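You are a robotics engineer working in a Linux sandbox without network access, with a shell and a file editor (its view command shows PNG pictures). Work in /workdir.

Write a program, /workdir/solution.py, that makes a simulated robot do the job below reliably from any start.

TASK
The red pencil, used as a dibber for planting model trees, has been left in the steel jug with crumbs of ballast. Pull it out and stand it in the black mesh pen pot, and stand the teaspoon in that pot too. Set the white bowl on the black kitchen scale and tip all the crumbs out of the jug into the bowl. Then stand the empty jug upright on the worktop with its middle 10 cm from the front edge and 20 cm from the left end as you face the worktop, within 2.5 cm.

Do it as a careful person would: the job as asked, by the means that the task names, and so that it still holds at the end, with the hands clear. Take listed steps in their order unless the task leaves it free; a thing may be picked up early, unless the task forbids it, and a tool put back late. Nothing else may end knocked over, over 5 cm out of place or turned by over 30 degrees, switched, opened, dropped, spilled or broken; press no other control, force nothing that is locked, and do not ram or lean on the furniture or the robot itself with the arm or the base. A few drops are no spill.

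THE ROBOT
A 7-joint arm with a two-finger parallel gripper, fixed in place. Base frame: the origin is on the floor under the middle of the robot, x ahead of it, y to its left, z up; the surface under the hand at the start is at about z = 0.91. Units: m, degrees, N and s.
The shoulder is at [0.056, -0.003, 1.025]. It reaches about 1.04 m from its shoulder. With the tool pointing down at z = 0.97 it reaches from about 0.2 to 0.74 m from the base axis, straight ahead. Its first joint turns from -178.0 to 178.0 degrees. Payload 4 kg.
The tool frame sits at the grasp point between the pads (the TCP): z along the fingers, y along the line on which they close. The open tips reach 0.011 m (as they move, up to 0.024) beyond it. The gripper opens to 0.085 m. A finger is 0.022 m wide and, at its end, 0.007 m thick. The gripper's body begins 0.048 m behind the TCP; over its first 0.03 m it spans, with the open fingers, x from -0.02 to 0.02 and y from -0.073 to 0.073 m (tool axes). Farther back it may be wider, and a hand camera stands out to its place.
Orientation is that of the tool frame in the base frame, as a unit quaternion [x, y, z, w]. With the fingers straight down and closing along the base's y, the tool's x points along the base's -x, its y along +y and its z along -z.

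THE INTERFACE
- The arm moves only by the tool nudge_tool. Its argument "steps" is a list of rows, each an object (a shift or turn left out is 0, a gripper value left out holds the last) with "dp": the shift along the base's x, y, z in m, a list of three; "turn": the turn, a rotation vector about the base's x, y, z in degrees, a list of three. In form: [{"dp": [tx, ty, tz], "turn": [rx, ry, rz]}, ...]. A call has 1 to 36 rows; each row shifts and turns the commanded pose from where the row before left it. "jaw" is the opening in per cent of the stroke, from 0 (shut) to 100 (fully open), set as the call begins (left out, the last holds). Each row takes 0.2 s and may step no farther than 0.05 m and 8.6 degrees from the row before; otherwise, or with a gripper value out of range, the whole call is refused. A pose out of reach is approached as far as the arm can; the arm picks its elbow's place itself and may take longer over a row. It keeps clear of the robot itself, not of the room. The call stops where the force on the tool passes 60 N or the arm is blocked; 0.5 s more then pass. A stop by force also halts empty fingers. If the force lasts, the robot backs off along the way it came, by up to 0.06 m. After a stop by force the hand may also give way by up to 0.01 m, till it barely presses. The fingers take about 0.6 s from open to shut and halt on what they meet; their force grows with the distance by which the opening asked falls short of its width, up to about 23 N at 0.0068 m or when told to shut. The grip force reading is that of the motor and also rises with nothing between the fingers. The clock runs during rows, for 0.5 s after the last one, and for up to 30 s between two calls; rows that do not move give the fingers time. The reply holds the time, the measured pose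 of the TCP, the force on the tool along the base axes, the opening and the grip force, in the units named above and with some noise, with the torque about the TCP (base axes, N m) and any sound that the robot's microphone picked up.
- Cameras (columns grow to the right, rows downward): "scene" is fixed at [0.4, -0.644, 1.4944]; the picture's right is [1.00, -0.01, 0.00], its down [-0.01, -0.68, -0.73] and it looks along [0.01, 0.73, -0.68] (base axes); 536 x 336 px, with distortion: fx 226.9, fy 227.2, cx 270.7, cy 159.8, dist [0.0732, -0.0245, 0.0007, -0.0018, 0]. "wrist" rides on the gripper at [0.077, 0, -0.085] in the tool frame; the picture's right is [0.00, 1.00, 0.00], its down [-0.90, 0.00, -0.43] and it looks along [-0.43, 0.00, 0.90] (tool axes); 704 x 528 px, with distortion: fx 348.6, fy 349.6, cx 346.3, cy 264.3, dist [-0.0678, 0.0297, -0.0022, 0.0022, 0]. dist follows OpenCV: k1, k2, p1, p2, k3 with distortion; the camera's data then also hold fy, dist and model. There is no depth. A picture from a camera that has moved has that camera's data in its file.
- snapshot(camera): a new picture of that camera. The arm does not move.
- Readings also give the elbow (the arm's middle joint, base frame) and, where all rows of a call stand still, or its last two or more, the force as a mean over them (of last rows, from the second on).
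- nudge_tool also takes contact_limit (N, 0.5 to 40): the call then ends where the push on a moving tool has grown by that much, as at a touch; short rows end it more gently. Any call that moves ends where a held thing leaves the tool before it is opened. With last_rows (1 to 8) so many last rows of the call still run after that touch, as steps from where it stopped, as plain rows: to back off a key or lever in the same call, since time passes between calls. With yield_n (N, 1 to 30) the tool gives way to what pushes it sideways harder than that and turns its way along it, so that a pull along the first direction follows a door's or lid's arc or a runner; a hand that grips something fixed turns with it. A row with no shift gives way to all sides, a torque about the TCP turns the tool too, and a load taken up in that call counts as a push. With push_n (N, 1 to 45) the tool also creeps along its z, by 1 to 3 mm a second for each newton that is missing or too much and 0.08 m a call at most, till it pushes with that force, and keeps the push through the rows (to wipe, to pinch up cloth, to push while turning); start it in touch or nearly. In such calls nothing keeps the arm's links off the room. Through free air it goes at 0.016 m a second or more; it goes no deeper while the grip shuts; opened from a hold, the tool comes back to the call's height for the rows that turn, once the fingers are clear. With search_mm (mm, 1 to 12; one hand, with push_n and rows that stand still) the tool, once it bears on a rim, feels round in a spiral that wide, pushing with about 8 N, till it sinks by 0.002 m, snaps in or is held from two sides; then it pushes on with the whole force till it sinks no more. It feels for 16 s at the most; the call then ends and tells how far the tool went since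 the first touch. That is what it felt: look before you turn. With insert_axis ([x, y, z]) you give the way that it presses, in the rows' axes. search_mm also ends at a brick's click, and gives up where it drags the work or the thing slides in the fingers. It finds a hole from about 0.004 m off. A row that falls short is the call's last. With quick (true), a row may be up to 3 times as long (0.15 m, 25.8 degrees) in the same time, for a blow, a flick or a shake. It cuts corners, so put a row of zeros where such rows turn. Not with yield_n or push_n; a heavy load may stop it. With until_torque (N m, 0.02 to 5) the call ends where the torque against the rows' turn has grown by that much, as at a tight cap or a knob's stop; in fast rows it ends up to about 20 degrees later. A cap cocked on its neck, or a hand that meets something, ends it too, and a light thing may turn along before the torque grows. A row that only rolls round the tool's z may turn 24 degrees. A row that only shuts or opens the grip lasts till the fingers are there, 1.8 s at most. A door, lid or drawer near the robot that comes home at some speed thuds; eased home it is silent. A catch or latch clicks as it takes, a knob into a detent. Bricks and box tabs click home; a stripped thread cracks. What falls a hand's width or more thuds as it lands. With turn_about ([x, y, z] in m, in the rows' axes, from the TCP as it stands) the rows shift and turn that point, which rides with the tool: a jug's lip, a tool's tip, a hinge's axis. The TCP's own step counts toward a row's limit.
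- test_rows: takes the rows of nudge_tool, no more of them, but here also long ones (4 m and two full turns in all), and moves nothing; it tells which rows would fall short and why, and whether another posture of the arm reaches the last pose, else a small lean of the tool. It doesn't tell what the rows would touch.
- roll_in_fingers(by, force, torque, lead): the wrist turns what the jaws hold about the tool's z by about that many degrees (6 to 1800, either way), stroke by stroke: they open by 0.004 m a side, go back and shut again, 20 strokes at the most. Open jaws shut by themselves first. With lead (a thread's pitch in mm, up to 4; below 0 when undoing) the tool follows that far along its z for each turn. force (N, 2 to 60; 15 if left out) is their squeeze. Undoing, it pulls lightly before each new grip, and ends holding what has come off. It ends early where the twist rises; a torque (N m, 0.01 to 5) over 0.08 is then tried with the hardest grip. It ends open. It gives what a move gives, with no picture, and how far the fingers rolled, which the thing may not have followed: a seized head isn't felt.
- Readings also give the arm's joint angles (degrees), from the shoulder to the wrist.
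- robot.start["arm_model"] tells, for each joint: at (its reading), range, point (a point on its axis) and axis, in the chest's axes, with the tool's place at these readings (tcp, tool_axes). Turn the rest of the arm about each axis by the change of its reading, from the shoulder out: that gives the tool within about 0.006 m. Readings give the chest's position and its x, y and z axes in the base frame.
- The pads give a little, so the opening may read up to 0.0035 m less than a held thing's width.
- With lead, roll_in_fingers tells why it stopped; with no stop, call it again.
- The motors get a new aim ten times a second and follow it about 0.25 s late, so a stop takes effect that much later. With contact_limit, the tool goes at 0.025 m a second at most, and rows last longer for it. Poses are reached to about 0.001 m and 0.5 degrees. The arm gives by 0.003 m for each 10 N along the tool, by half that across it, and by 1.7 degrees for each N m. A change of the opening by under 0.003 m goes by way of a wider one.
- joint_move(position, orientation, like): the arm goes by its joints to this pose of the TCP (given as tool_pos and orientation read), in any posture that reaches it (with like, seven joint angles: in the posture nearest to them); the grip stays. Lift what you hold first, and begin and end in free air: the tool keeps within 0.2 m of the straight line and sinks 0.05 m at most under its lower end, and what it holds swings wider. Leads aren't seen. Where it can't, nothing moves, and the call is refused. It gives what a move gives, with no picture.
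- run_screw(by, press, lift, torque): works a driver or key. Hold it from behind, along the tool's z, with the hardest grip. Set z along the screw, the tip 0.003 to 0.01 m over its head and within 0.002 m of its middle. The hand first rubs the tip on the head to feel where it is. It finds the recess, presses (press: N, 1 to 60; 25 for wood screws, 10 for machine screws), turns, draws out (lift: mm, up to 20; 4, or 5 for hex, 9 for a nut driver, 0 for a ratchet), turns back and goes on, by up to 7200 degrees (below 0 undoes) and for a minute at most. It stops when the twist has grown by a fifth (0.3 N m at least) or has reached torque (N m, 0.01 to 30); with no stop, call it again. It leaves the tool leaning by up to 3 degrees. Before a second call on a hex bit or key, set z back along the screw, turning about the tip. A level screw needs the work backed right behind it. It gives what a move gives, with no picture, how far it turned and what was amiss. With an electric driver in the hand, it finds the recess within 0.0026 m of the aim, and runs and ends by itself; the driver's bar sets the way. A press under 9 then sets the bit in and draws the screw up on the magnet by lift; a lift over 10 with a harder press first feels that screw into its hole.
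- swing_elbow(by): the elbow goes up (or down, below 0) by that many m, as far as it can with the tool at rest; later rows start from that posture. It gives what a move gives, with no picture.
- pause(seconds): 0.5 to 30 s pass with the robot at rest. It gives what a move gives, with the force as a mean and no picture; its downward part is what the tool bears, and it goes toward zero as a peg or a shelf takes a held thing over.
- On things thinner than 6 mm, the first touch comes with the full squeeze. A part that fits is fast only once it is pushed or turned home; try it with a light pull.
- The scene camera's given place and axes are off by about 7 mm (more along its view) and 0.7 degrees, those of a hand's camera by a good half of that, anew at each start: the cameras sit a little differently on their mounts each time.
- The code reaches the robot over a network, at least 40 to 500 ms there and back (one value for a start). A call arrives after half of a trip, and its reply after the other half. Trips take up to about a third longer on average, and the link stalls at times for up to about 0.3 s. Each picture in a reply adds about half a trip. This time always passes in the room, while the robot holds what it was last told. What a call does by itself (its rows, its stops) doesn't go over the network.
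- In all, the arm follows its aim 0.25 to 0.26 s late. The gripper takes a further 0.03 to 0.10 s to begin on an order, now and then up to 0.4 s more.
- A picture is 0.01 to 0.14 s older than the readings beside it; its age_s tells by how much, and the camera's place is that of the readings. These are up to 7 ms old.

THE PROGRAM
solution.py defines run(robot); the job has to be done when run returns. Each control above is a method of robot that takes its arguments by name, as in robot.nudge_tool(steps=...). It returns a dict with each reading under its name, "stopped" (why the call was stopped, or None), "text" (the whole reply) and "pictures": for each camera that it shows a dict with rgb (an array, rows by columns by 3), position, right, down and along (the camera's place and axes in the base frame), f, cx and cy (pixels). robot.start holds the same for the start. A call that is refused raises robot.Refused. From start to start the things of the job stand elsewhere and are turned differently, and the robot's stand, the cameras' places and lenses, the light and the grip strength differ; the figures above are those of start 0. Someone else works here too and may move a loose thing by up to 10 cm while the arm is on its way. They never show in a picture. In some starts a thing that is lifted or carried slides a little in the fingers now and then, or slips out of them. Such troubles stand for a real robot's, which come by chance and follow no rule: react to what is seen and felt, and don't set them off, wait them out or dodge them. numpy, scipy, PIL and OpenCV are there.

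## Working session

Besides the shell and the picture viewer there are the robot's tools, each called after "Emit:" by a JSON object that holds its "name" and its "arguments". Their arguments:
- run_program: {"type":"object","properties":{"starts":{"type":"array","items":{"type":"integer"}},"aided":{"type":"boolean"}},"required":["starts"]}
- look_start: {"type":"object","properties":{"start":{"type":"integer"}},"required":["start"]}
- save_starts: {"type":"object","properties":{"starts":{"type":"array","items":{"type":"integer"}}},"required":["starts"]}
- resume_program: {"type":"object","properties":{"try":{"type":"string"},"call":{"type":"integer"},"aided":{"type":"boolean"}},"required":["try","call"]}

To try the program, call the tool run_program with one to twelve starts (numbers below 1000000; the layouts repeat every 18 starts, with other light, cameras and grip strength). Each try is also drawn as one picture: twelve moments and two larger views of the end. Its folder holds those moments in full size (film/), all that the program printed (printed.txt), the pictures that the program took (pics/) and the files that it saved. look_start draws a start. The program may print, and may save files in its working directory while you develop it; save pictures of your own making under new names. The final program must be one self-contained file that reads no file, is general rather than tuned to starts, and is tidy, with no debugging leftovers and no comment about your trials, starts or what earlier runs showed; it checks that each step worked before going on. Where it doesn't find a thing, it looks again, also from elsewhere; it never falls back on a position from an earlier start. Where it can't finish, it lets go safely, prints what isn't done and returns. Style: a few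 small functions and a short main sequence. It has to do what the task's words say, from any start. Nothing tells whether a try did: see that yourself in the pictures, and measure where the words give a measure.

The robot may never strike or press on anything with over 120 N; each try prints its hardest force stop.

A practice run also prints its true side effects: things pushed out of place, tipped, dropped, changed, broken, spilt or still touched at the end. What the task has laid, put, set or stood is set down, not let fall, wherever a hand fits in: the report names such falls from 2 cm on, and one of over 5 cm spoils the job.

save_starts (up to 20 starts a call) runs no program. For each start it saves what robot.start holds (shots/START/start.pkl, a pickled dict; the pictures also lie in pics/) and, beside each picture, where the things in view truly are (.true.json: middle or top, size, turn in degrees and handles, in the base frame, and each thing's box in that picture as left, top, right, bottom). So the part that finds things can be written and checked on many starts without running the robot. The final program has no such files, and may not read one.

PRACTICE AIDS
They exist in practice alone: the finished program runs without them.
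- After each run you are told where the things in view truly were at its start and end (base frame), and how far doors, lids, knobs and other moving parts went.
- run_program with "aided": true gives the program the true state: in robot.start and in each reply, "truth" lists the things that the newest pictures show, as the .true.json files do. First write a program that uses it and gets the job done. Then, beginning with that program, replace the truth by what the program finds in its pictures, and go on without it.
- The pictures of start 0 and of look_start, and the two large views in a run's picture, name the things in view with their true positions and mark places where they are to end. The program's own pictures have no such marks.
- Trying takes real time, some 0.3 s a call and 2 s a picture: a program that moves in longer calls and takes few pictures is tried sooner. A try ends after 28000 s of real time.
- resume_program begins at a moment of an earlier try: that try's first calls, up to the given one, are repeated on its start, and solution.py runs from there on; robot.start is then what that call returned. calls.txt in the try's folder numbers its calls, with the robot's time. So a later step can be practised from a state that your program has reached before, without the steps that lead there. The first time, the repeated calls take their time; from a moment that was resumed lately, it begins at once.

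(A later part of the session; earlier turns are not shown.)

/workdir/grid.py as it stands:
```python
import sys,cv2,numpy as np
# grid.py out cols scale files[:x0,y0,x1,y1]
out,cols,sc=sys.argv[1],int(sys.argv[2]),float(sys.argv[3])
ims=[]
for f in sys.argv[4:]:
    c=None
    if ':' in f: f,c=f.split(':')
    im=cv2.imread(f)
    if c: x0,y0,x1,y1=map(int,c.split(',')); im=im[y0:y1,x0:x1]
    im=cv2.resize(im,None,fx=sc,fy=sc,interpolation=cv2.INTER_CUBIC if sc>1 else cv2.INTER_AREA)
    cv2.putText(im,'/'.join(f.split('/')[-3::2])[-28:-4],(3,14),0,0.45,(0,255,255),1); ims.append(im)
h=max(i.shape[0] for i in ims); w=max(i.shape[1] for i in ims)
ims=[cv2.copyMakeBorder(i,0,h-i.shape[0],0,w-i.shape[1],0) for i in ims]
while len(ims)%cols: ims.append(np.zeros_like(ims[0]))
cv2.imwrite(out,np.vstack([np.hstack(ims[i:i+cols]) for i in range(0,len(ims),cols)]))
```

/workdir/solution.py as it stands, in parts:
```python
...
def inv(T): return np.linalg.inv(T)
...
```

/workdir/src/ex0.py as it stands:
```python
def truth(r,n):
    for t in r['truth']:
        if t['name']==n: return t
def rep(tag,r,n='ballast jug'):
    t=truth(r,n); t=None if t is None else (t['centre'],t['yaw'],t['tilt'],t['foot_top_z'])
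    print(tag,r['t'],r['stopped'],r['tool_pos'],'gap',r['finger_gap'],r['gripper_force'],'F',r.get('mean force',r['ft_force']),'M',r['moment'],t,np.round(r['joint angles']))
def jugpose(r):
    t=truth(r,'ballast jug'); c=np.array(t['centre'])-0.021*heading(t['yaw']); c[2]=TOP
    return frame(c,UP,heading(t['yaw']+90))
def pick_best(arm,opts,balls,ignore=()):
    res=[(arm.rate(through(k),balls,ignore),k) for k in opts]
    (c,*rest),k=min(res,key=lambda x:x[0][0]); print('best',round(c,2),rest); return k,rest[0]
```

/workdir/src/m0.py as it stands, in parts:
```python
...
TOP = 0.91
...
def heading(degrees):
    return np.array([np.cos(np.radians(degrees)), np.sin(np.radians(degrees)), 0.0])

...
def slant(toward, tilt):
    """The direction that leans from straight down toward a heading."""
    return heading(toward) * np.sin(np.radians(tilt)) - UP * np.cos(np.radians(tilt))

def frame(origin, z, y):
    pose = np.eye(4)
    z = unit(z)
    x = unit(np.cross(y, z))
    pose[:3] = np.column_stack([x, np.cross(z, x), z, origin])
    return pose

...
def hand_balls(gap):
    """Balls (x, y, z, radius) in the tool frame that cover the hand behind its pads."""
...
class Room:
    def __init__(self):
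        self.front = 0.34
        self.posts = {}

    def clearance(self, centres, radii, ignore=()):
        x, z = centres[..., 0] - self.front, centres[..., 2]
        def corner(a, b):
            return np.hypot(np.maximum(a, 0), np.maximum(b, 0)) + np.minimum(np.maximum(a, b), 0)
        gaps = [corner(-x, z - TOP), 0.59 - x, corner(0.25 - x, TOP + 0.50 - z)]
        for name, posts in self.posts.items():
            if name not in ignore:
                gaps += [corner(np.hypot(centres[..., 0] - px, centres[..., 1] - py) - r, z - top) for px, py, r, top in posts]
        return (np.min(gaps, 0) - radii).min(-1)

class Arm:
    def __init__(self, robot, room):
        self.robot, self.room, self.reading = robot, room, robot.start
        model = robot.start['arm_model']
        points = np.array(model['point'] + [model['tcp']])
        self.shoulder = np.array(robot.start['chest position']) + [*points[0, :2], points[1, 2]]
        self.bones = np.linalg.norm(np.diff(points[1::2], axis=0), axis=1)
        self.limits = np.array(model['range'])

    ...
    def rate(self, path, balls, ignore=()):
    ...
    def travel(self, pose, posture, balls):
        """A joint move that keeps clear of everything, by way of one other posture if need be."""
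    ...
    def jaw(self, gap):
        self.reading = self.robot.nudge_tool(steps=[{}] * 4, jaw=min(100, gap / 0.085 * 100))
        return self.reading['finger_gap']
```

```bash
cd /workdir; python3 - <<'E'
s=open('src/m0.py').read()
s=s.replace("""        for name, posts in self.posts.items():""","""        gaps += [TOP + 0.72 - z, corner(np.linalg.norm(centres[..., :2] - self.camera[:2], axis=-1) - 0.05, self.camera[2] - 0.04 - z)]
        for name, posts in self.posts.items():""")
s=s.replace("""    def __init__(self):
        self.front = 0.34
""","""    def __init__(self, camera):
        self.front = 0.34
        self.camera = camera
""")
open('src/m0.py','w').write(s)
E
cat src/m0.py src/ex0.py | sed "s/^            print('   jm'.*$/            pass/; s/^        print('travel'.*$/        pass/" > solution.py; cat >> solution.py <<'E'
import pickle
def campose(p):
    return frame(p['position'],p['along'],p['down'])
def run(robot):
    r=robot.start; room=Room(r['pictures']['scene']['position']); arm=Arm(robot,room)
    room.posts['all']=[(0.65,y,0.3,1.06) for y in np.arange(-0.8,0.6,0.2)]
    mount=np.linalg.inv(arm.pose)@campose(r['pictures']['wrist'])
    out=[(r['pictures']['wrist'],r['truth'],r['finger_gap'],arm.pose)]
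    def view(c,head,tilt):
        T=frame(c,slant(head,tilt),-heading(head))@np.linalg.inv(mount)
        x=arm.rate(T[None],hand_balls(0)); 
        if x[0]>5: print('skip',c,x); return
        try: arm.travel(T,x[1],hand_balls(0))
        except robot.Refused as e: print('refused',c,arm.joints,x); return
        s=robot.snapshot(camera='wrist'); out.append((s['pictures']['wrist'],s['truth'],arm.reading['finger_gap'],arm.pose))
    arm.jaw(0)
    for x,y,z in ((0.42,-0.52,1.30),(0.52,-0.28,1.30),(0.41,-0.05,1.32),(0.53,0.15,1.30),(0.45,0.36,1.30)):
        view([x,y,z],y*60,10)
    T={t['name']:t for o in out for t in o[1]}
    c=np.array(T['ballast jug']['centre'])
    view([c[0]-0.05,c[1]+0.02,1.27],20,5); view([c[0]-0.12,c[1]+0.13,1.25],20,20)
    pickle.dump(out,open('views.pkl','wb')); print(len(out),arm.reading['t'])
E
```

```text
(no output)
```

Emit:
{"name": "run_program", "arguments": {"starts": [6,8,10,11,12,17], "aided": true}}

```text
start 6: the program ran to its end; ended at 34 s after 22 calls; force stops 0; side effects: none; picture: runs/011_start6/film.png
truly, at the start (base frame, m): pencil middle [0.575, 0.29, 1.033], turned -95.0 degrees; pen pot middle [0.401, 0.174, 0.959], turned 57.0 degrees; teaspoon middle [0.389, -0.523, 0.917], turned -154.0 degrees; mixing bowl middle [0.665, -0.227, 0.944], turned 90.0 degrees; kitchen scale pan top [0.566, 0.0, 0.928], turned -90.0 degrees; ballast jug middle [0.594, 0.23, 0.968], turned -40.0 degrees; kitchen scale tare button middle [0.462, -0.055, 0.929], slid to -0.0 (shut 0.0, open 0.002); kitchen scale middle [0.548, 0.0, 0.919], turned -90.0 degrees; small enamel tin middle [0.57, 0.398, 1.018], turned 180.0 degrees
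truly, at the end (base frame, m): pencil middle [0.575, 0.29, 1.033], turned -95.0 degrees; pen pot middle [0.401, 0.174, 0.959], turned 57.0 degrees; teaspoon middle [0.389, -0.523, 0.917], turned -154.0 degrees; mixing bowl middle [0.665, -0.227, 0.944], turned 90.0 degrees; kitchen scale pan top [0.566, 0.0, 0.928], turned -90.0 degrees; ballast jug middle [0.594, 0.23, 0.968], turned -40.0 degrees; small enamel tin middle [0.57, 0.398, 1.018], turned 180.0 degrees; small enamel tin middle [0.57, 0.398, 0.946], turned 180.0 degrees; kitchen scale middle [0.548, 0.0, 0.919], turned -90.0 degrees
truly, parts that move: kitchen scale tare button slides from 0 (shut) to 2 (open) mm: -0 at the start, -0 to -0 on the way, -0 at the end
refused [0.41, -0.05, 1.32] [-41.4   5.4  -2.5  85.5 -14.8  56.3  26.5] (np.float64(0.22685973968584594), array([-13.99315732, -20.8597418 ,   0.        , 103.46589436,
        -7.21152601,  62.5502741 ,  12.22294302]), np.float64(0.11612670552878662), np.float64(41.534105636892434))
7 34.3

start 8: the program ran to its end; ended at 38 s after 24 calls; force stops 0; side effects: none; picture: runs/011_start8/film.png
truly, at the start (base frame, m): pencil middle [0.717, 0.348, 0.914], turned -131.0 degrees; pen pot middle [0.491, 0.196, 0.959], turned 3.0 degrees; teaspoon middle [0.538, -0.391, 0.917], turned -22.0 degrees; mixing bowl middle [0.637, -0.211, 0.944], turned -66.0 degrees; kitchen scale pan top [0.666, 0.0, 0.928], turned -90.0 degrees; ballast jug middle [0.633, 0.235, 0.968], turned -40.0 degrees; hobby cupboard worktop top [0.738, -0.55, 0.91], turned -90.0 degrees; kitchen scale tare button middle [0.562, -0.055, 0.929], slid to -0.0 (shut 0.0, open 0.002); kitchen scale middle [0.648, 0.0, 0.919], turned -90.0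 degrees
truly, at the end (base frame, m): pencil middle [0.717, 0.348, 0.914], turned -131.0 degrees; pen pot middle [0.491, 0.196, 0.959], turned 3.0 degrees; teaspoon middle [0.538, -0.391, 0.917], turned -22.0 degrees; mixing bowl middle [0.637, -0.211, 0.944], turned -66.0 degrees; kitchen scale pan top [0.666, 0.0, 0.928], turned -90.0 degrees; ballast jug middle [0.633, 0.235, 0.968], turned -40.0 degrees; hobby cupboard worktop top [0.738, -0.55, 0.91], turned -90.0 degrees; small enamel tin middle [0.67, 0.398, 1.018], turned 180.0 degrees; small enamel tin middle [0.67, 0.398, 0.946], turned 180.0 degrees; top left hobby cupboard drawer middle [0.675, 0.221, 0.778], slid to 0.0 (shut 0.0, open 0.475); kitchen scale middle [0.648, 0.0, 0.919], turned -90.0 degrees
truly, parts that move: kitchen scale tare button slides from 0 (shut) to 2 (open) mm: -0 at the start, -0 to -0 on the way, -0 at the end; top left hobby cupboard drawer slides from 0 (shut) to 475 (open) mm: 0 at the start, 0 to 0 on the way, 0 at the end
8 37.4

start 10: the program ran to its end; ended at 41 s after 24 calls; force stops 0; side effects: none; picture: runs/011_start10/film.png
truly, at the start (base frame, m): pencil middle [0.634, 0.271, 0.986], turned -79.0 degrees; pen pot middle [0.444, 0.172, 0.959], turned 35.0 degrees; teaspoon middle [0.409, -0.248, 0.917], turned -100.0 degrees; mixing bowl middle [0.565, -0.197, 0.944], turned -158.0 degrees; kitchen scale pan top [0.616, 0.0, 0.928], turned -90.0 degrees; ballast jug middle [0.653, 0.253, 0.968], turned -40.0 degrees; kitchen scale tare button middle [0.512, -0.055, 0.929], slid to -0.0 (shut 0.0, open 0.002)
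truly, at the end (base frame, m): pencil middle [0.634, 0.271, 0.986], turned -79.0 degrees; pen pot middle [0.444, 0.172, 0.959], turned 35.0 degrees; teaspoon middle [0.409, -0.248, 0.917], turned -100.0 degrees; mixing bowl middle [0.565, -0.197, 0.944], turned -158.0 degrees; kitchen scale pan top [0.616, 0.0, 0.928], turned -90.0 degrees; ballast jug middle [0.653, 0.253, 0.968], turned -40.0 degrees; small enamel tin middle [0.62, 0.398, 1.018], turned 180.0 degrees; small enamel tin middle [0.62, 0.398, 0.946], turned 180.0 degrees; kitchen scale middle [0.598, 0.0, 0.919], turned -90.0 degrees
truly, parts that move: kitchen scale tare button slides from 0 (shut) to 2 (open) mm: -0 at the start, -0 to -0 on the way, -0 at the end
8 41.0

start 11: the program ran to its end; ended at 37 s after 22 calls; force stops 0; side effects: none; picture: runs/011_start11/film.png
truly, at the start (base frame, m): pencil middle [0.667, 0.298, 0.914], turned -131.0 degrees; pen pot middle [0.491, 0.115, 0.959], turned -89.0 degrees; teaspoon middle [0.747, -0.372, 0.917], turned 110.0 degrees; mixing bowl middle [0.549, -0.315, 0.944], turned 159.0 degrees; kitchen scale pan top [0.616, -0.05, 0.928], turned -90.0 degrees; ballast jug middle [0.725, 0.174, 0.968], turned -40.0 degrees; small enamel tin middle [0.62, 0.348, 1.018], turned 180.0 degrees; kitchen scale tare button middle [0.512, -0.105, 0.929], slid to -0.0 (shut 0.0, open 0.002)
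truly, at the end (base frame, m): pencil middle [0.667, 0.298, 0.914], turned -131.0 degrees; pen pot middle [0.491, 0.115, 0.959], turned -89.0 degrees; teaspoon middle [0.747, -0.372, 0.917], turned 110.0 degrees; mixing bowl middle [0.549, -0.315, 0.944], turned 159.0 degrees; kitchen scale pan top [0.616, -0.05, 0.928], turned -90.0 degrees; ballast jug middle [0.725, 0.174, 0.968], turned -40.0 degrees; small enamel tin middle [0.62, 0.348, 1.018], turned 180.0 degrees; small enamel tin middle [0.62, 0.348, 0.946], turned 180.0 degrees; kitchen scale middle [0.598, -0.05, 0.919], turned -90.0 degrees
truly, parts that move: kitchen scale tare button slides from 0 (shut) to 2 (open) mm: -0 at the start, -0 to -0 on the way, -0 at the end
8 36.8

start 12: the program ran to its end; ended at 35 s after 23 calls; force stops 0; side effects: none; picture: runs/011_start12/film.png
truly, at the start (base frame, m): pencil middle [0.572, 0.34, 1.051], turned -91.0 degrees; pen pot middle [0.37, 0.028, 0.959], turned -106.0 degrees; mixing bowl middle [0.493, -0.427, 0.944], turned -89.0 degrees; kitchen scale pan top [0.566, 0.0, 0.928], turned -90.0 degrees; ballast jug middle [0.623, 0.258, 0.968], turned -40.0 degrees; kitchen scale tare button middle [0.462, -0.055, 0.929], slid to -0.0 (shut 0.0, open 0.002); kitchen scale middle [0.548, 0.0, 0.919], turned -90.0 degrees; small enamel tin middle [0.57, 0.398, 1.018], turned 180.0 degrees
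truly, at the end (base frame, m): pencil middle [0.572, 0.34, 1.051], turned -91.0 degrees; pen pot middle [0.37, 0.028, 0.959], turned -106.0 degrees; mixing bowl middle [0.493, -0.427, 0.944], turned -89.0 degrees; kitchen scale pan top [0.566, 0.0, 0.928], turned -90.0 degrees; ballast jug middle [0.623, 0.258, 0.968], turned -40.0 degrees; small enamel tin middle [0.57, 0.398, 1.018], turned 180.0 degrees; small enamel tin middle [0.57, 0.398, 0.946], turned 180.0 degrees; top left hobby cupboard drawer middle [0.575, 0.221, 0.778], slid to 0.0 (shut 0.0, open 0.475); kitchen scale middle [0.548, 0.0, 0.919], turned -90.0 degrees
truly, parts that move: kitchen scale tare button slides from 0 (shut) to 2 (open) mm: -0 at the start, -0 to -0 on the way, -0 at the end; top left hobby cupboard drawer slides from 0 (shut) to 475 (open) mm: 0 at the start, 0 to 0 on the way, 0 at the end
8 35.0

start 17: the program ran to its end; ended at 40 s after 24 calls; force stops 0; side effects: none; picture: runs/011_start17/film.png
truly, at the start (base frame, m): pencil middle [0.571, 0.243, 1.032], turned -109.0 degrees; pen pot middle [0.391, 0.104, 0.959], turned -126.0 degrees; teaspoon middle [0.462, -0.498, 0.917], turned 55.0 degrees; mixing bowl middle [0.501, -0.256, 0.944], turned 74.0 degrees; kitchen scale pan top [0.566, -0.05, 0.928], turned -90.0 degrees; ballast jug middle [0.574, 0.191, 0.968], turned -40.0 degrees; hobby cupboard worktop top [0.638, -0.6, 0.91], turned -90.0 degrees; kitchen scale tare button middle [0.462, -0.105, 0.929], slid to -0.0 (shut 0.0, open 0.002); kitchen scale middle [0.548, -0.05, 0.919], turned -90.0 degrees
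truly, at the end (base frame, m): pencil middle [0.571, 0.243, 1.032], turned -109.0 degrees; pen pot middle [0.391, 0.104, 0.959], turned -126.0 degrees; teaspoon middle [0.462, -0.498, 0.917], turned 55.0 degrees; mixing bowl middle [0.501, -0.256, 0.944], turned 74.0 degrees; kitchen scale pan top [0.566, -0.05, 0.928], turned -90.0 degrees; ballast jug middle [0.574, 0.191, 0.968], turned -40.0 degrees; hobby cupboard worktop top [0.638, -0.6, 0.91], turned -90.0 degrees; small enamel tin middle [0.57, 0.348, 1.018], turned 180.0 degrees; small enamel tin middle [0.57, 0.348, 0.946], turned 180.0 degrees; kitchen scale middle [0.548, -0.05, 0.919], turned -90.0 degrees
truly, parts that move: kitchen scale tare button slides from 0 (shut) to 2 (open) mm: -0 at the start, -0 to -0 on the way, -0 at the end
8 40.0
```

```bash
cd /workdir; ls runs/011_start10; W=($(ls runs/011_start10/pics/*wrist.png)); python3 grid.py /tmp/g.png 3 0.75 ${W[@]:1:7} $(ls runs/011_start6/pics/*wrist.png | tail -1)  $(ls runs/011_start12/pics/*wrist.png | tail -1)
```

```text
calls.txt
film
film.png
pics
printed.txt
solution.py
views.pkl
```

View /tmp/g.png

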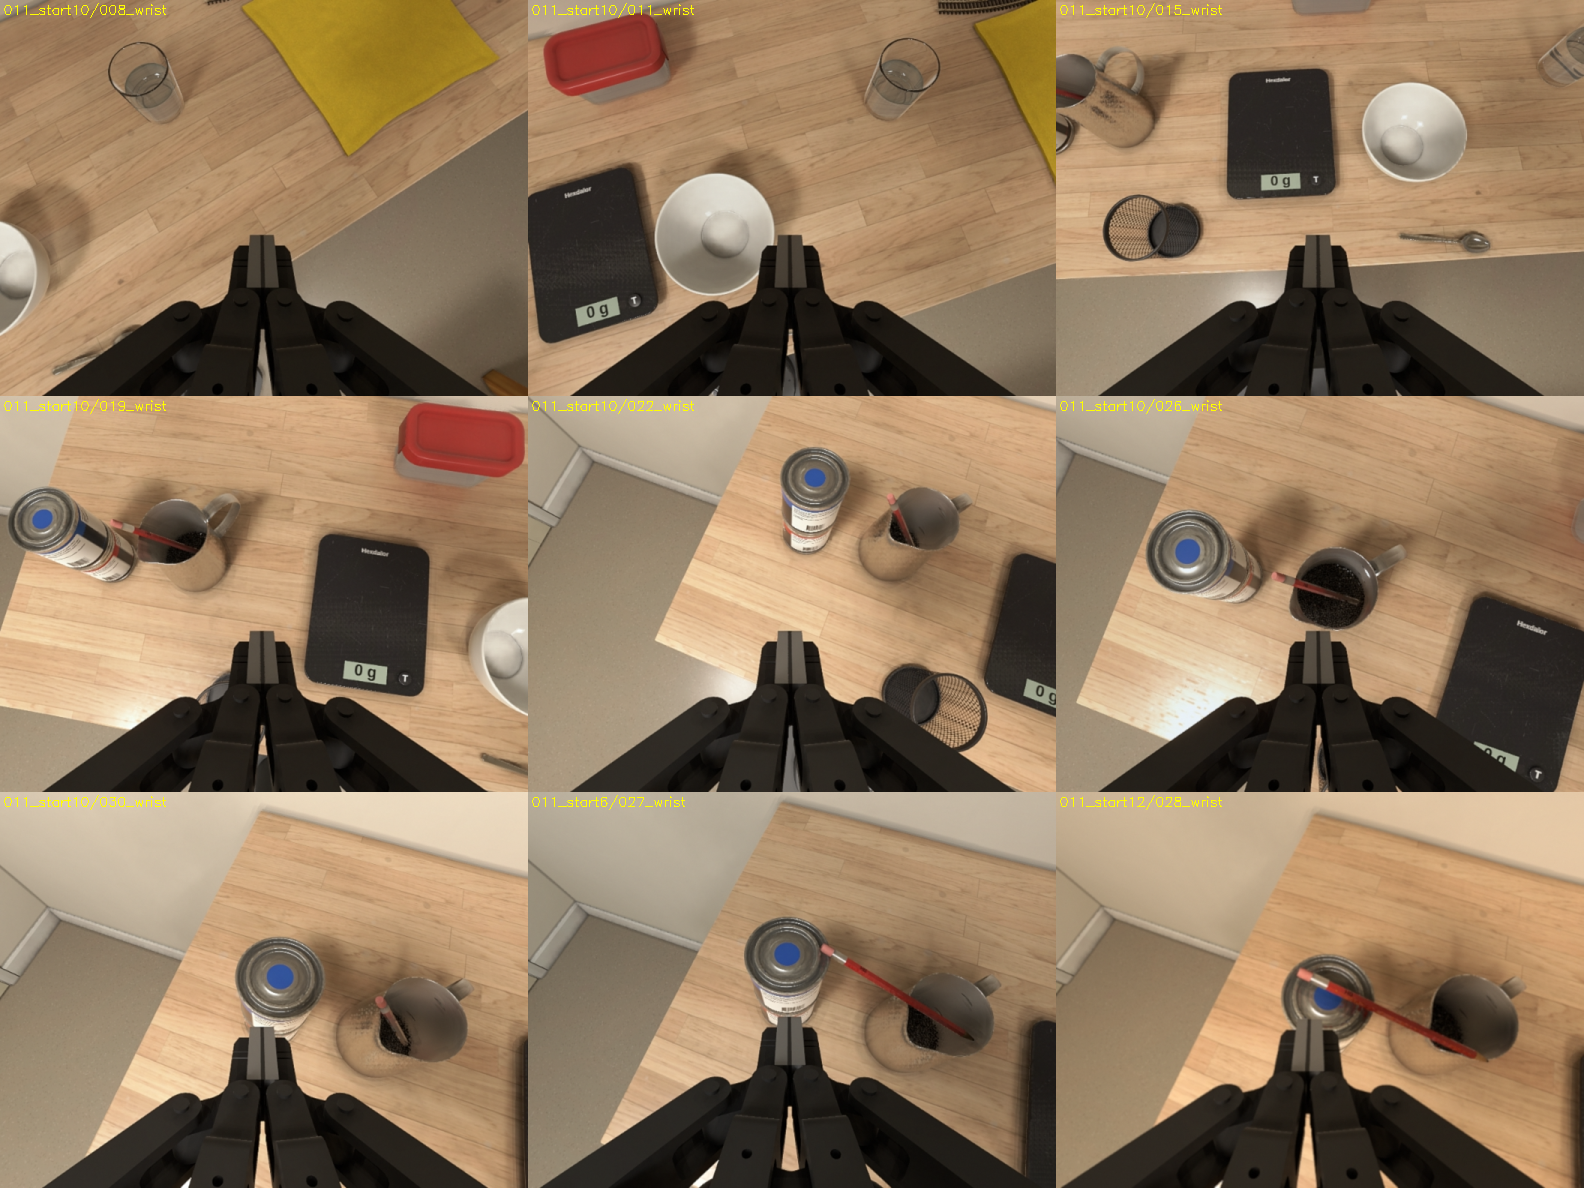

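```bash
cd /workdir && ls -la . src runs shots | head -100 && cat src/m0.py
```

```text
.:
total 72
drwxr-xr-x  7 agent agent  4096 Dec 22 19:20 .
drwxr-xr-x 22 root  root   4096 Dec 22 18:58 ..
-rw-r--r--  1 agent agent  1487 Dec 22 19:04 base.py
-rw-r--r--  1 agent agent  1385 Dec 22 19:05 cam.py
-rw-r--r--  1 agent agent   428 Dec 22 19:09 ex.py
-rw-r--r--  1 agent agent   769 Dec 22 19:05 grid.py
-rw-r--r--  1 agent agent  2294 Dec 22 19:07 kin.py
-rw-r--r--  1 agent agent   494 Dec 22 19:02 mont.py
drwxr-xr-x  2 agent agent  4096 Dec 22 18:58 pics
drwxr-xr-x 19 agent agent  4096 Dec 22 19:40 runs
drwxr-xr-x 20 agent agent  4096 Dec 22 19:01 shots
-rw-r--r--  1 agent agent 11329 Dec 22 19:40 solution.py
drwxr-xr-x  2 agent agent  4096 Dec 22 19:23 src
drwxr-xr-x  3 agent agent  4096 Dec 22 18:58 start0
-rw-r--r--  1 agent agent   835 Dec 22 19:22 t1.py
-rw-r--r--  1 agent agent   614 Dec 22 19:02 tab.py

runs:
total 76
drwxr-xr-x 19 agent agent 4096 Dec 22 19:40 .
drwxr-xr-x  7 agent agent 4096 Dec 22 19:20 ..
drwxr-xr-x  3 agent agent 4096 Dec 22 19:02 002_start1
drwxr-xr-x  4 agent agent 4096 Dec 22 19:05 003_start4
drwxr-xr-x  4 agent agent 4096 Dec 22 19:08 004_start4
drwxr-xr-x  4 agent agent 4096 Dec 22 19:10 005_start4
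drwxr-xr-x  4 agent agent 4096 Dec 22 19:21 006_start15
drwxr-xr-x  4 agent agent 4096 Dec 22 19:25 007_start15
drwxr-xr-x  4 agent agent 4096 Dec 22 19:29 008_start3
drwxr-xr-x  4 agent agent 4096 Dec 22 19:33 009_start3
drwxr-xr-x  4 agent agent 4096 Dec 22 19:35 010_start16
drwxr-xr-x  4 agent agent 4096 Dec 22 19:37 010_start3
drwxr-xr-x  4 agent agent 4096 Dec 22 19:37 010_start5
drwxr-xr-x  4 agent agent 4096 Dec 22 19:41 011_start10
drwxr-xr-x  4 agent agent 4096 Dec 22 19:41 011_start11
drwxr-xr-x  4 agent agent 4096 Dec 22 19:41 011_start12
drwxr-xr-x  4 agent agent 4096 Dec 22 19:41 011_start17
drwxr-xr-x  4 agent agent 4096 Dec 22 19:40 011_start6
drwxr-xr-x  4 agent agent 4096 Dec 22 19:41 011_start8

shots:
total 80
drwxr-xr-x 20 agent agent 4096 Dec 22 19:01 .
drwxr-xr-x  7 agent agent 4096 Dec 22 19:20 ..
drwxr-xr-x  3 agent agent 4096 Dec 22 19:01 0
drwxr-xr-x  3 agent agent 4096 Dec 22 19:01 1
drwxr-xr-x  3 agent agent 4096 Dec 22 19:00 10
drwxr-xr-x  3 agent agent 4096 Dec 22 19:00 11
drwxr-xr-x  3 agent agent 4096 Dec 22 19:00 12
drwxr-xr-x  3 agent agent 4096 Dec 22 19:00 13
drwxr-xr-x  3 agent agent 4096 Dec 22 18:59 14
drwxr-xr-x  3 agent agent 4096 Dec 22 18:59 15
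drwxr-xr-x  3 agent agent 4096 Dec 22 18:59 16
drwxr-xr-x  3 agent agent 4096 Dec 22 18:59 17
drwxr-xr-x  3 agent agent 4096 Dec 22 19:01 2
drwxr-xr-x  3 agent agent 4096 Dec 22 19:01 3
drwxr-xr-x  3 agent agent 4096 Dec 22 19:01 4
drwxr-xr-x  3 agent agent 4096 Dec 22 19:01 5
drwxr-xr-x  3 agent agent 4096 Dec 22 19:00 6
drwxr-xr-x  3 agent agent 4096 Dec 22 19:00 7
drwxr-xr-x  3 agent agent 4096 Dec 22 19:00 8
drwxr-xr-x  3 agent agent 4096 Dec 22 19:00 9

src:
total 28
drwxr-xr-x 2 agent agent 4096 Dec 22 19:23 .
drwxr-xr-x 7 agent agent 4096 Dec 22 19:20 ..
-rw-r--r-- 1 agent agent  719 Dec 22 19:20 ex0.py
-rw-r--r-- 1 agent agent 2213 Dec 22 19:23 ex1.py
-rw-r--r-- 1 agent agent 9547 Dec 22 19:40 m0.py
import itertools
import time, warnings
warnings.simplefilter('ignore')
import cv2
import numpy as np
from scipy.spatial.transform import Rotation as Rot

UP = np.array([0.0, 0.0, 1.0])
TOP = 0.91

def unit(v):
    return np.asarray(v, float) / np.linalg.norm(v, axis=-1, keepdims=True)

def heading(degrees):
    return np.array([np.cos(np.radians(degrees)), np.sin(np.radians(degrees)), 0.0])

def bearing(v):
    return np.degrees(np.arctan2(v[1], v[0]))

def slant(toward, tilt):
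    """The direction that leans from straight down toward a heading."""
    return heading(toward) * np.sin(np.radians(tilt)) - UP * np.cos(np.radians(tilt))

def frame(origin, z, y):
    pose = np.eye(4)
    z = unit(z)
    x = unit(np.cross(y, z))
    pose[:3] = np.column_stack([x, np.cross(z, x), z, origin])
    return pose

def shifted(pose, by):
    pose = pose.copy()
    pose[..., :3, 3] += by
    return pose

def turned(pose, axis, degrees, about):
    move = np.eye(4)
    move[:3, :3] = Rot.from_rotvec(unit(axis) * degrees, degrees=True).as_matrix()
    move[:3, 3] = about - move[:3, :3] @ about
    return move @ pose

def carried(pose, points):
    """Points of a pose's frame in the base frame."""
    return np.asarray(points) @ np.swapaxes(pose[..., :3, :3], -1, -2) + pose[..., None, :3, 3]

def through(keys, step=0.03, angle=7.0):
    """Poses in small steps along straight lines through the key poses."""
    path = [keys[0]]
    for a, b in zip(keys, keys[1:]):
        shift = b[:3, 3] - a[:3, 3]
        turn = Rot.from_matrix(b[:3, :3] @ a[:3, :3].T).as_rotvec(degrees=True)
        count = int(max(np.linalg.norm(shift) / step, np.linalg.norm(turn) / angle)) + 1
        parts = np.arange(1, count + 1)[:, None] / count
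        poses = shifted(np.tile(a, (count, 1, 1)), parts * shift)
        poses[:, :3, :3] = Rot.from_rotvec(parts * turn, degrees=True).as_matrix() @ a[:3, :3]
        path.extend(poses)

def hand_balls(gap):
    """Balls (x, y, z, radius) in the tool frame that cover the hand behind its pads."""
    side = [(0, gap / 2 + 0.004, -0.008, 0.012), (0, gap / 2 + 0.012, -0.034, 0.020),
            (0, gap / 3 + 0.028, -0.055, 0.019), (0, gap / 8 + 0.045, -0.080, 0.020),
            (0.063, 0.024, -0.167, 0.027)]
    middle = [(0, 0, -0.078, 0.028), (0.089, 0, -0.108, 0.025), (0.058, 0, -0.125, 0.015)]
    body = [(0, 0, z, 0.043) for z in np.arange(-0.135, -0.32, -0.035)]
    return np.vstack([side, np.multiply(side, [1, -1, 1, 1]), middle, body])

def ball_joint(turns, last):
    """Z-Y-Z angles that change smoothly along a path."""
    angles = turns.as_euler('ZYZ', degrees=True)
    first = np.unwrap(angles[:, 0], period=180)
    if last is not None:
        first -= 180 * np.round(angles[0, 2] / 180)
    flips = np.round((first - angles[:, 0]) / 180)
    return np.column_stack([first, angles[:, 1] * (-1) ** flips, np.unwrap(angles[:, 2] + 180 * flips, period=360)])

class Room:
    def __init__(self, camera):
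        self.front = 0.34
        self.camera = camera
        self.posts = {}

    def clearance(self, centres, radii, ignore=()):
        x, z = centres[..., 0] - self.front, centres[..., 2]
        def corner(a, b):
            return np.hypot(np.maximum(a, 0), np.maximum(b, 0)) + np.minimum(np.maximum(a, b), 0)
        gaps = [corner(-x, z - TOP), 0.59 - x, corner(0.25 - x, TOP + 0.50 - z)]
        gaps += [TOP + 0.72 - z, corner(np.linalg.norm(centres[..., :2] - self.camera[:2], axis=-1) - 0.05, self.camera[2] - 0.04 - z)]
        for name, posts in self.posts.items():
            if name not in ignore:
                gaps += [corner(np.hypot(centres[..., 0] - px, centres[..., 1] - py) - r, z - top) for px, py, r, top in posts]
        return (np.min(gaps, 0) - radii).min(-1)

class Arm:
    def __init__(self, robot, room):
        self.robot, self.room, self.reading = robot, room, robot.start
        model = robot.start['arm_model']
        points = np.array(model['point'] + [model['tcp']])
        self.shoulder = np.array(robot.start['chest position']) + [*points[0, :2], points[1, 2]]
        self.bones = np.linalg.norm(np.diff(points[1::2], axis=0), axis=1)
        self.limits = np.array(model['range'])

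    @property
    def pose(self):
        axes = Rot.from_quat(self.reading['orientation']).as_matrix()
        return frame(self.reading['tool_pos'], axes[:, 2], axes[:, 1])

    @property
    def joints(self):
        return np.array(self.reading['joint angles'])

    def forward(self, joints):
        upper = Rot.from_euler('ZYZ', joints[:, :3] * [1, 1, -1], degrees=True)
        fore = upper * Rot.from_euler('Y', joints[:, 3:4], degrees=True)
        tool = fore * Rot.from_euler('ZYZ', joints[:, 4:] * [-1, 1, -1] + [0, 0, 180], degrees=True)
        elbows = self.shoulder + self.bones[0] * upper.apply(UP)
        poses = np.tile(np.eye(4), (len(joints), 1, 1))
        poses[:, :3, :3] = tool.as_matrix()
        poses[:, :3, 3] = elbows + self.bones[1] * fore.apply(UP) + self.bones[2] * tool.apply(UP)
        return elbows, poses

    def inverse(self, path, swivel):
        """The two joint paths (wrist bent either way) for a tool path, with the elbow swivelled from the top."""
        a, b, c = self.bones
        reach = path[:, :3, 3] - c * path[:, :3, 2] - self.shoulder
        span = np.linalg.norm(reach, axis=1)
        bend = np.arccos(np.clip((span ** 2 - a * a - b * b) / (2 * a * b), -1, 1))
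        lean = np.arccos(reach[:, 2] / span) - np.arctan2(b * np.sin(bend), a + b * np.cos(bend))
        upper = Rot.from_rotvec(unit(reach) * swivel, degrees=True) * Rot.from_euler('ZY', np.column_stack([np.arctan2(reach[:, 1], reach[:, 0]), lean]))
        wrist = (upper * Rot.from_euler('Y', bend[:, None])).inv() * Rot.from_matrix(path[:, :3, :3])
        joints = np.column_stack([ball_joint(upper, 0), np.degrees(bend), ball_joint(wrist, None)]) * [1, 1, -1, 1, -1, 1, -1] + [0, 0, 0, 0, 0, 0, 180]
        both = np.array([joints, joints * [1, 1, 1, 1, 1, -1, 1] + [0, 0, 0, 0, 180, 0, 180]])
        return both - 360 * np.round(both.mean(1, keepdims=True) / 360)

    def clearance(self, joints, balls, ignore=()):
        elbows, poses = self.forward(joints)
        wrists = poses[:, :3, 3] - self.bones[2] * poses[:, :3, 2]
        forearm = elbows[:, None] + np.linspace(0, 1, 6)[:, None] * (wrists - elbows)[:, None]
        centres = np.concatenate([carried(poses, balls[:, :3]), forearm], 1)
        return self.room.clearance(centres, np.r_[balls[:, 3], [0.055] * 6], ignore)

    def rate(self, path, balls, ignore=()):
        best = (np.inf, None)
        for joints in np.concatenate([self.inverse(path, swivel) for swivel in (0, -30, 30)]):
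            spare = np.minimum(joints - self.limits[:, 0] - [0, 0, 0, 12, 0, 0, 0], self.limits[:, 1] - joints).min()
            if spare < 3: continue
            gap = self.clearance(joints, balls, ignore).min()
            cost = 3 / spare + 0.01 / max(gap, 1e-4) + np.abs(np.diff(joints, axis=0)).max(initial=0) / 40 + np.abs(joints[0] - self.joints).max() / 400 + abs(joints[0, 2]) / 300
            if cost < best[0]: best = cost, joints[0], gap, spare
        return best

    def travel(self, pose, posture, balls):
        """A joint move that keeps clear of everything, by way of one other posture if need be."""
        start = self.joints
        rng = np.random.default_rng(0)
        middle = (start + posture) / 2
        vias = [middle] + list(np.clip(middle + rng.normal(size=(250, 7)) * [10, 20, 0, 20, 30, 35, 30] + [0, -12, 0, 0, 0, 0, 0], *(self.limits.T * 0.95)))
        def cost(via):
            joints = np.vstack([np.linspace(start, via, 16), np.linspace(via, posture, 16)])
            gaps = self.clearance(joints, balls)
            wanted = np.minimum(0.06, np.minimum(gaps[0] + np.arange(32) * 0.004, gaps[-1] + np.arange(32)[::-1] * 0.004))
            return 200 * np.max(wanted - gaps) + (np.abs(via - start).max() + np.abs(via - posture).max() + 0.3 * np.abs(via - middle).max()) / 200
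        via = min(vias, key=cost)
        print('travel', round(cost(via), 2), start.round(), via.round(), posture.round())
        stops = [q for a, b in ((start, via), (via, posture)) for q in np.linspace(a, b, int(np.abs(b - a).max() / 70) + 2)[1:]]
        poses = list(self.forward(np.array(stops))[1][:-1]) + [pose]
        for q, p in zip(stops, poses):
            t = time.time()
            self.reading = self.robot.joint_move(position=p[:3, 3].tolist(), orientation=Rot.from_matrix(p[:3, :3]).as_quat().tolist(), like=q.tolist())
            print('   jm', self.reading['t'], self.joints, self.reading['stopped'], round(time.time() - t, 1))

    def follow(self, *keys, step=0.03, angle=7.0, **options):
        path = through([self.pose, *keys], step, angle)
        turns = Rot.from_matrix(path[1:, :3, :3] @ np.swapaxes(path[:-1, :3, :3], 1, 2)).as_rotvec(degrees=True)
        rows = [{'dp': shift.tolist(), 'turn': turn.tolist()} for shift, turn in zip(np.diff(path[:, :3, 3], axis=0), turns)]
        for first in range(0, len(rows), 36):
            self.reading = self.robot.nudge_tool(steps=rows[first:first + 36], **options)
            if self.reading['stopped']:
                print('STOP', self.reading['stopped']); return False
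        if 'out of reach' in self.reading['text']: print(self.reading['text'])
        return True

    def jaw(self, gap):
        self.reading = self.robot.nudge_tool(steps=[{}] * 4, jaw=min(100, gap / 0.085 * 100))
        return self.reading['finger_gap']
```

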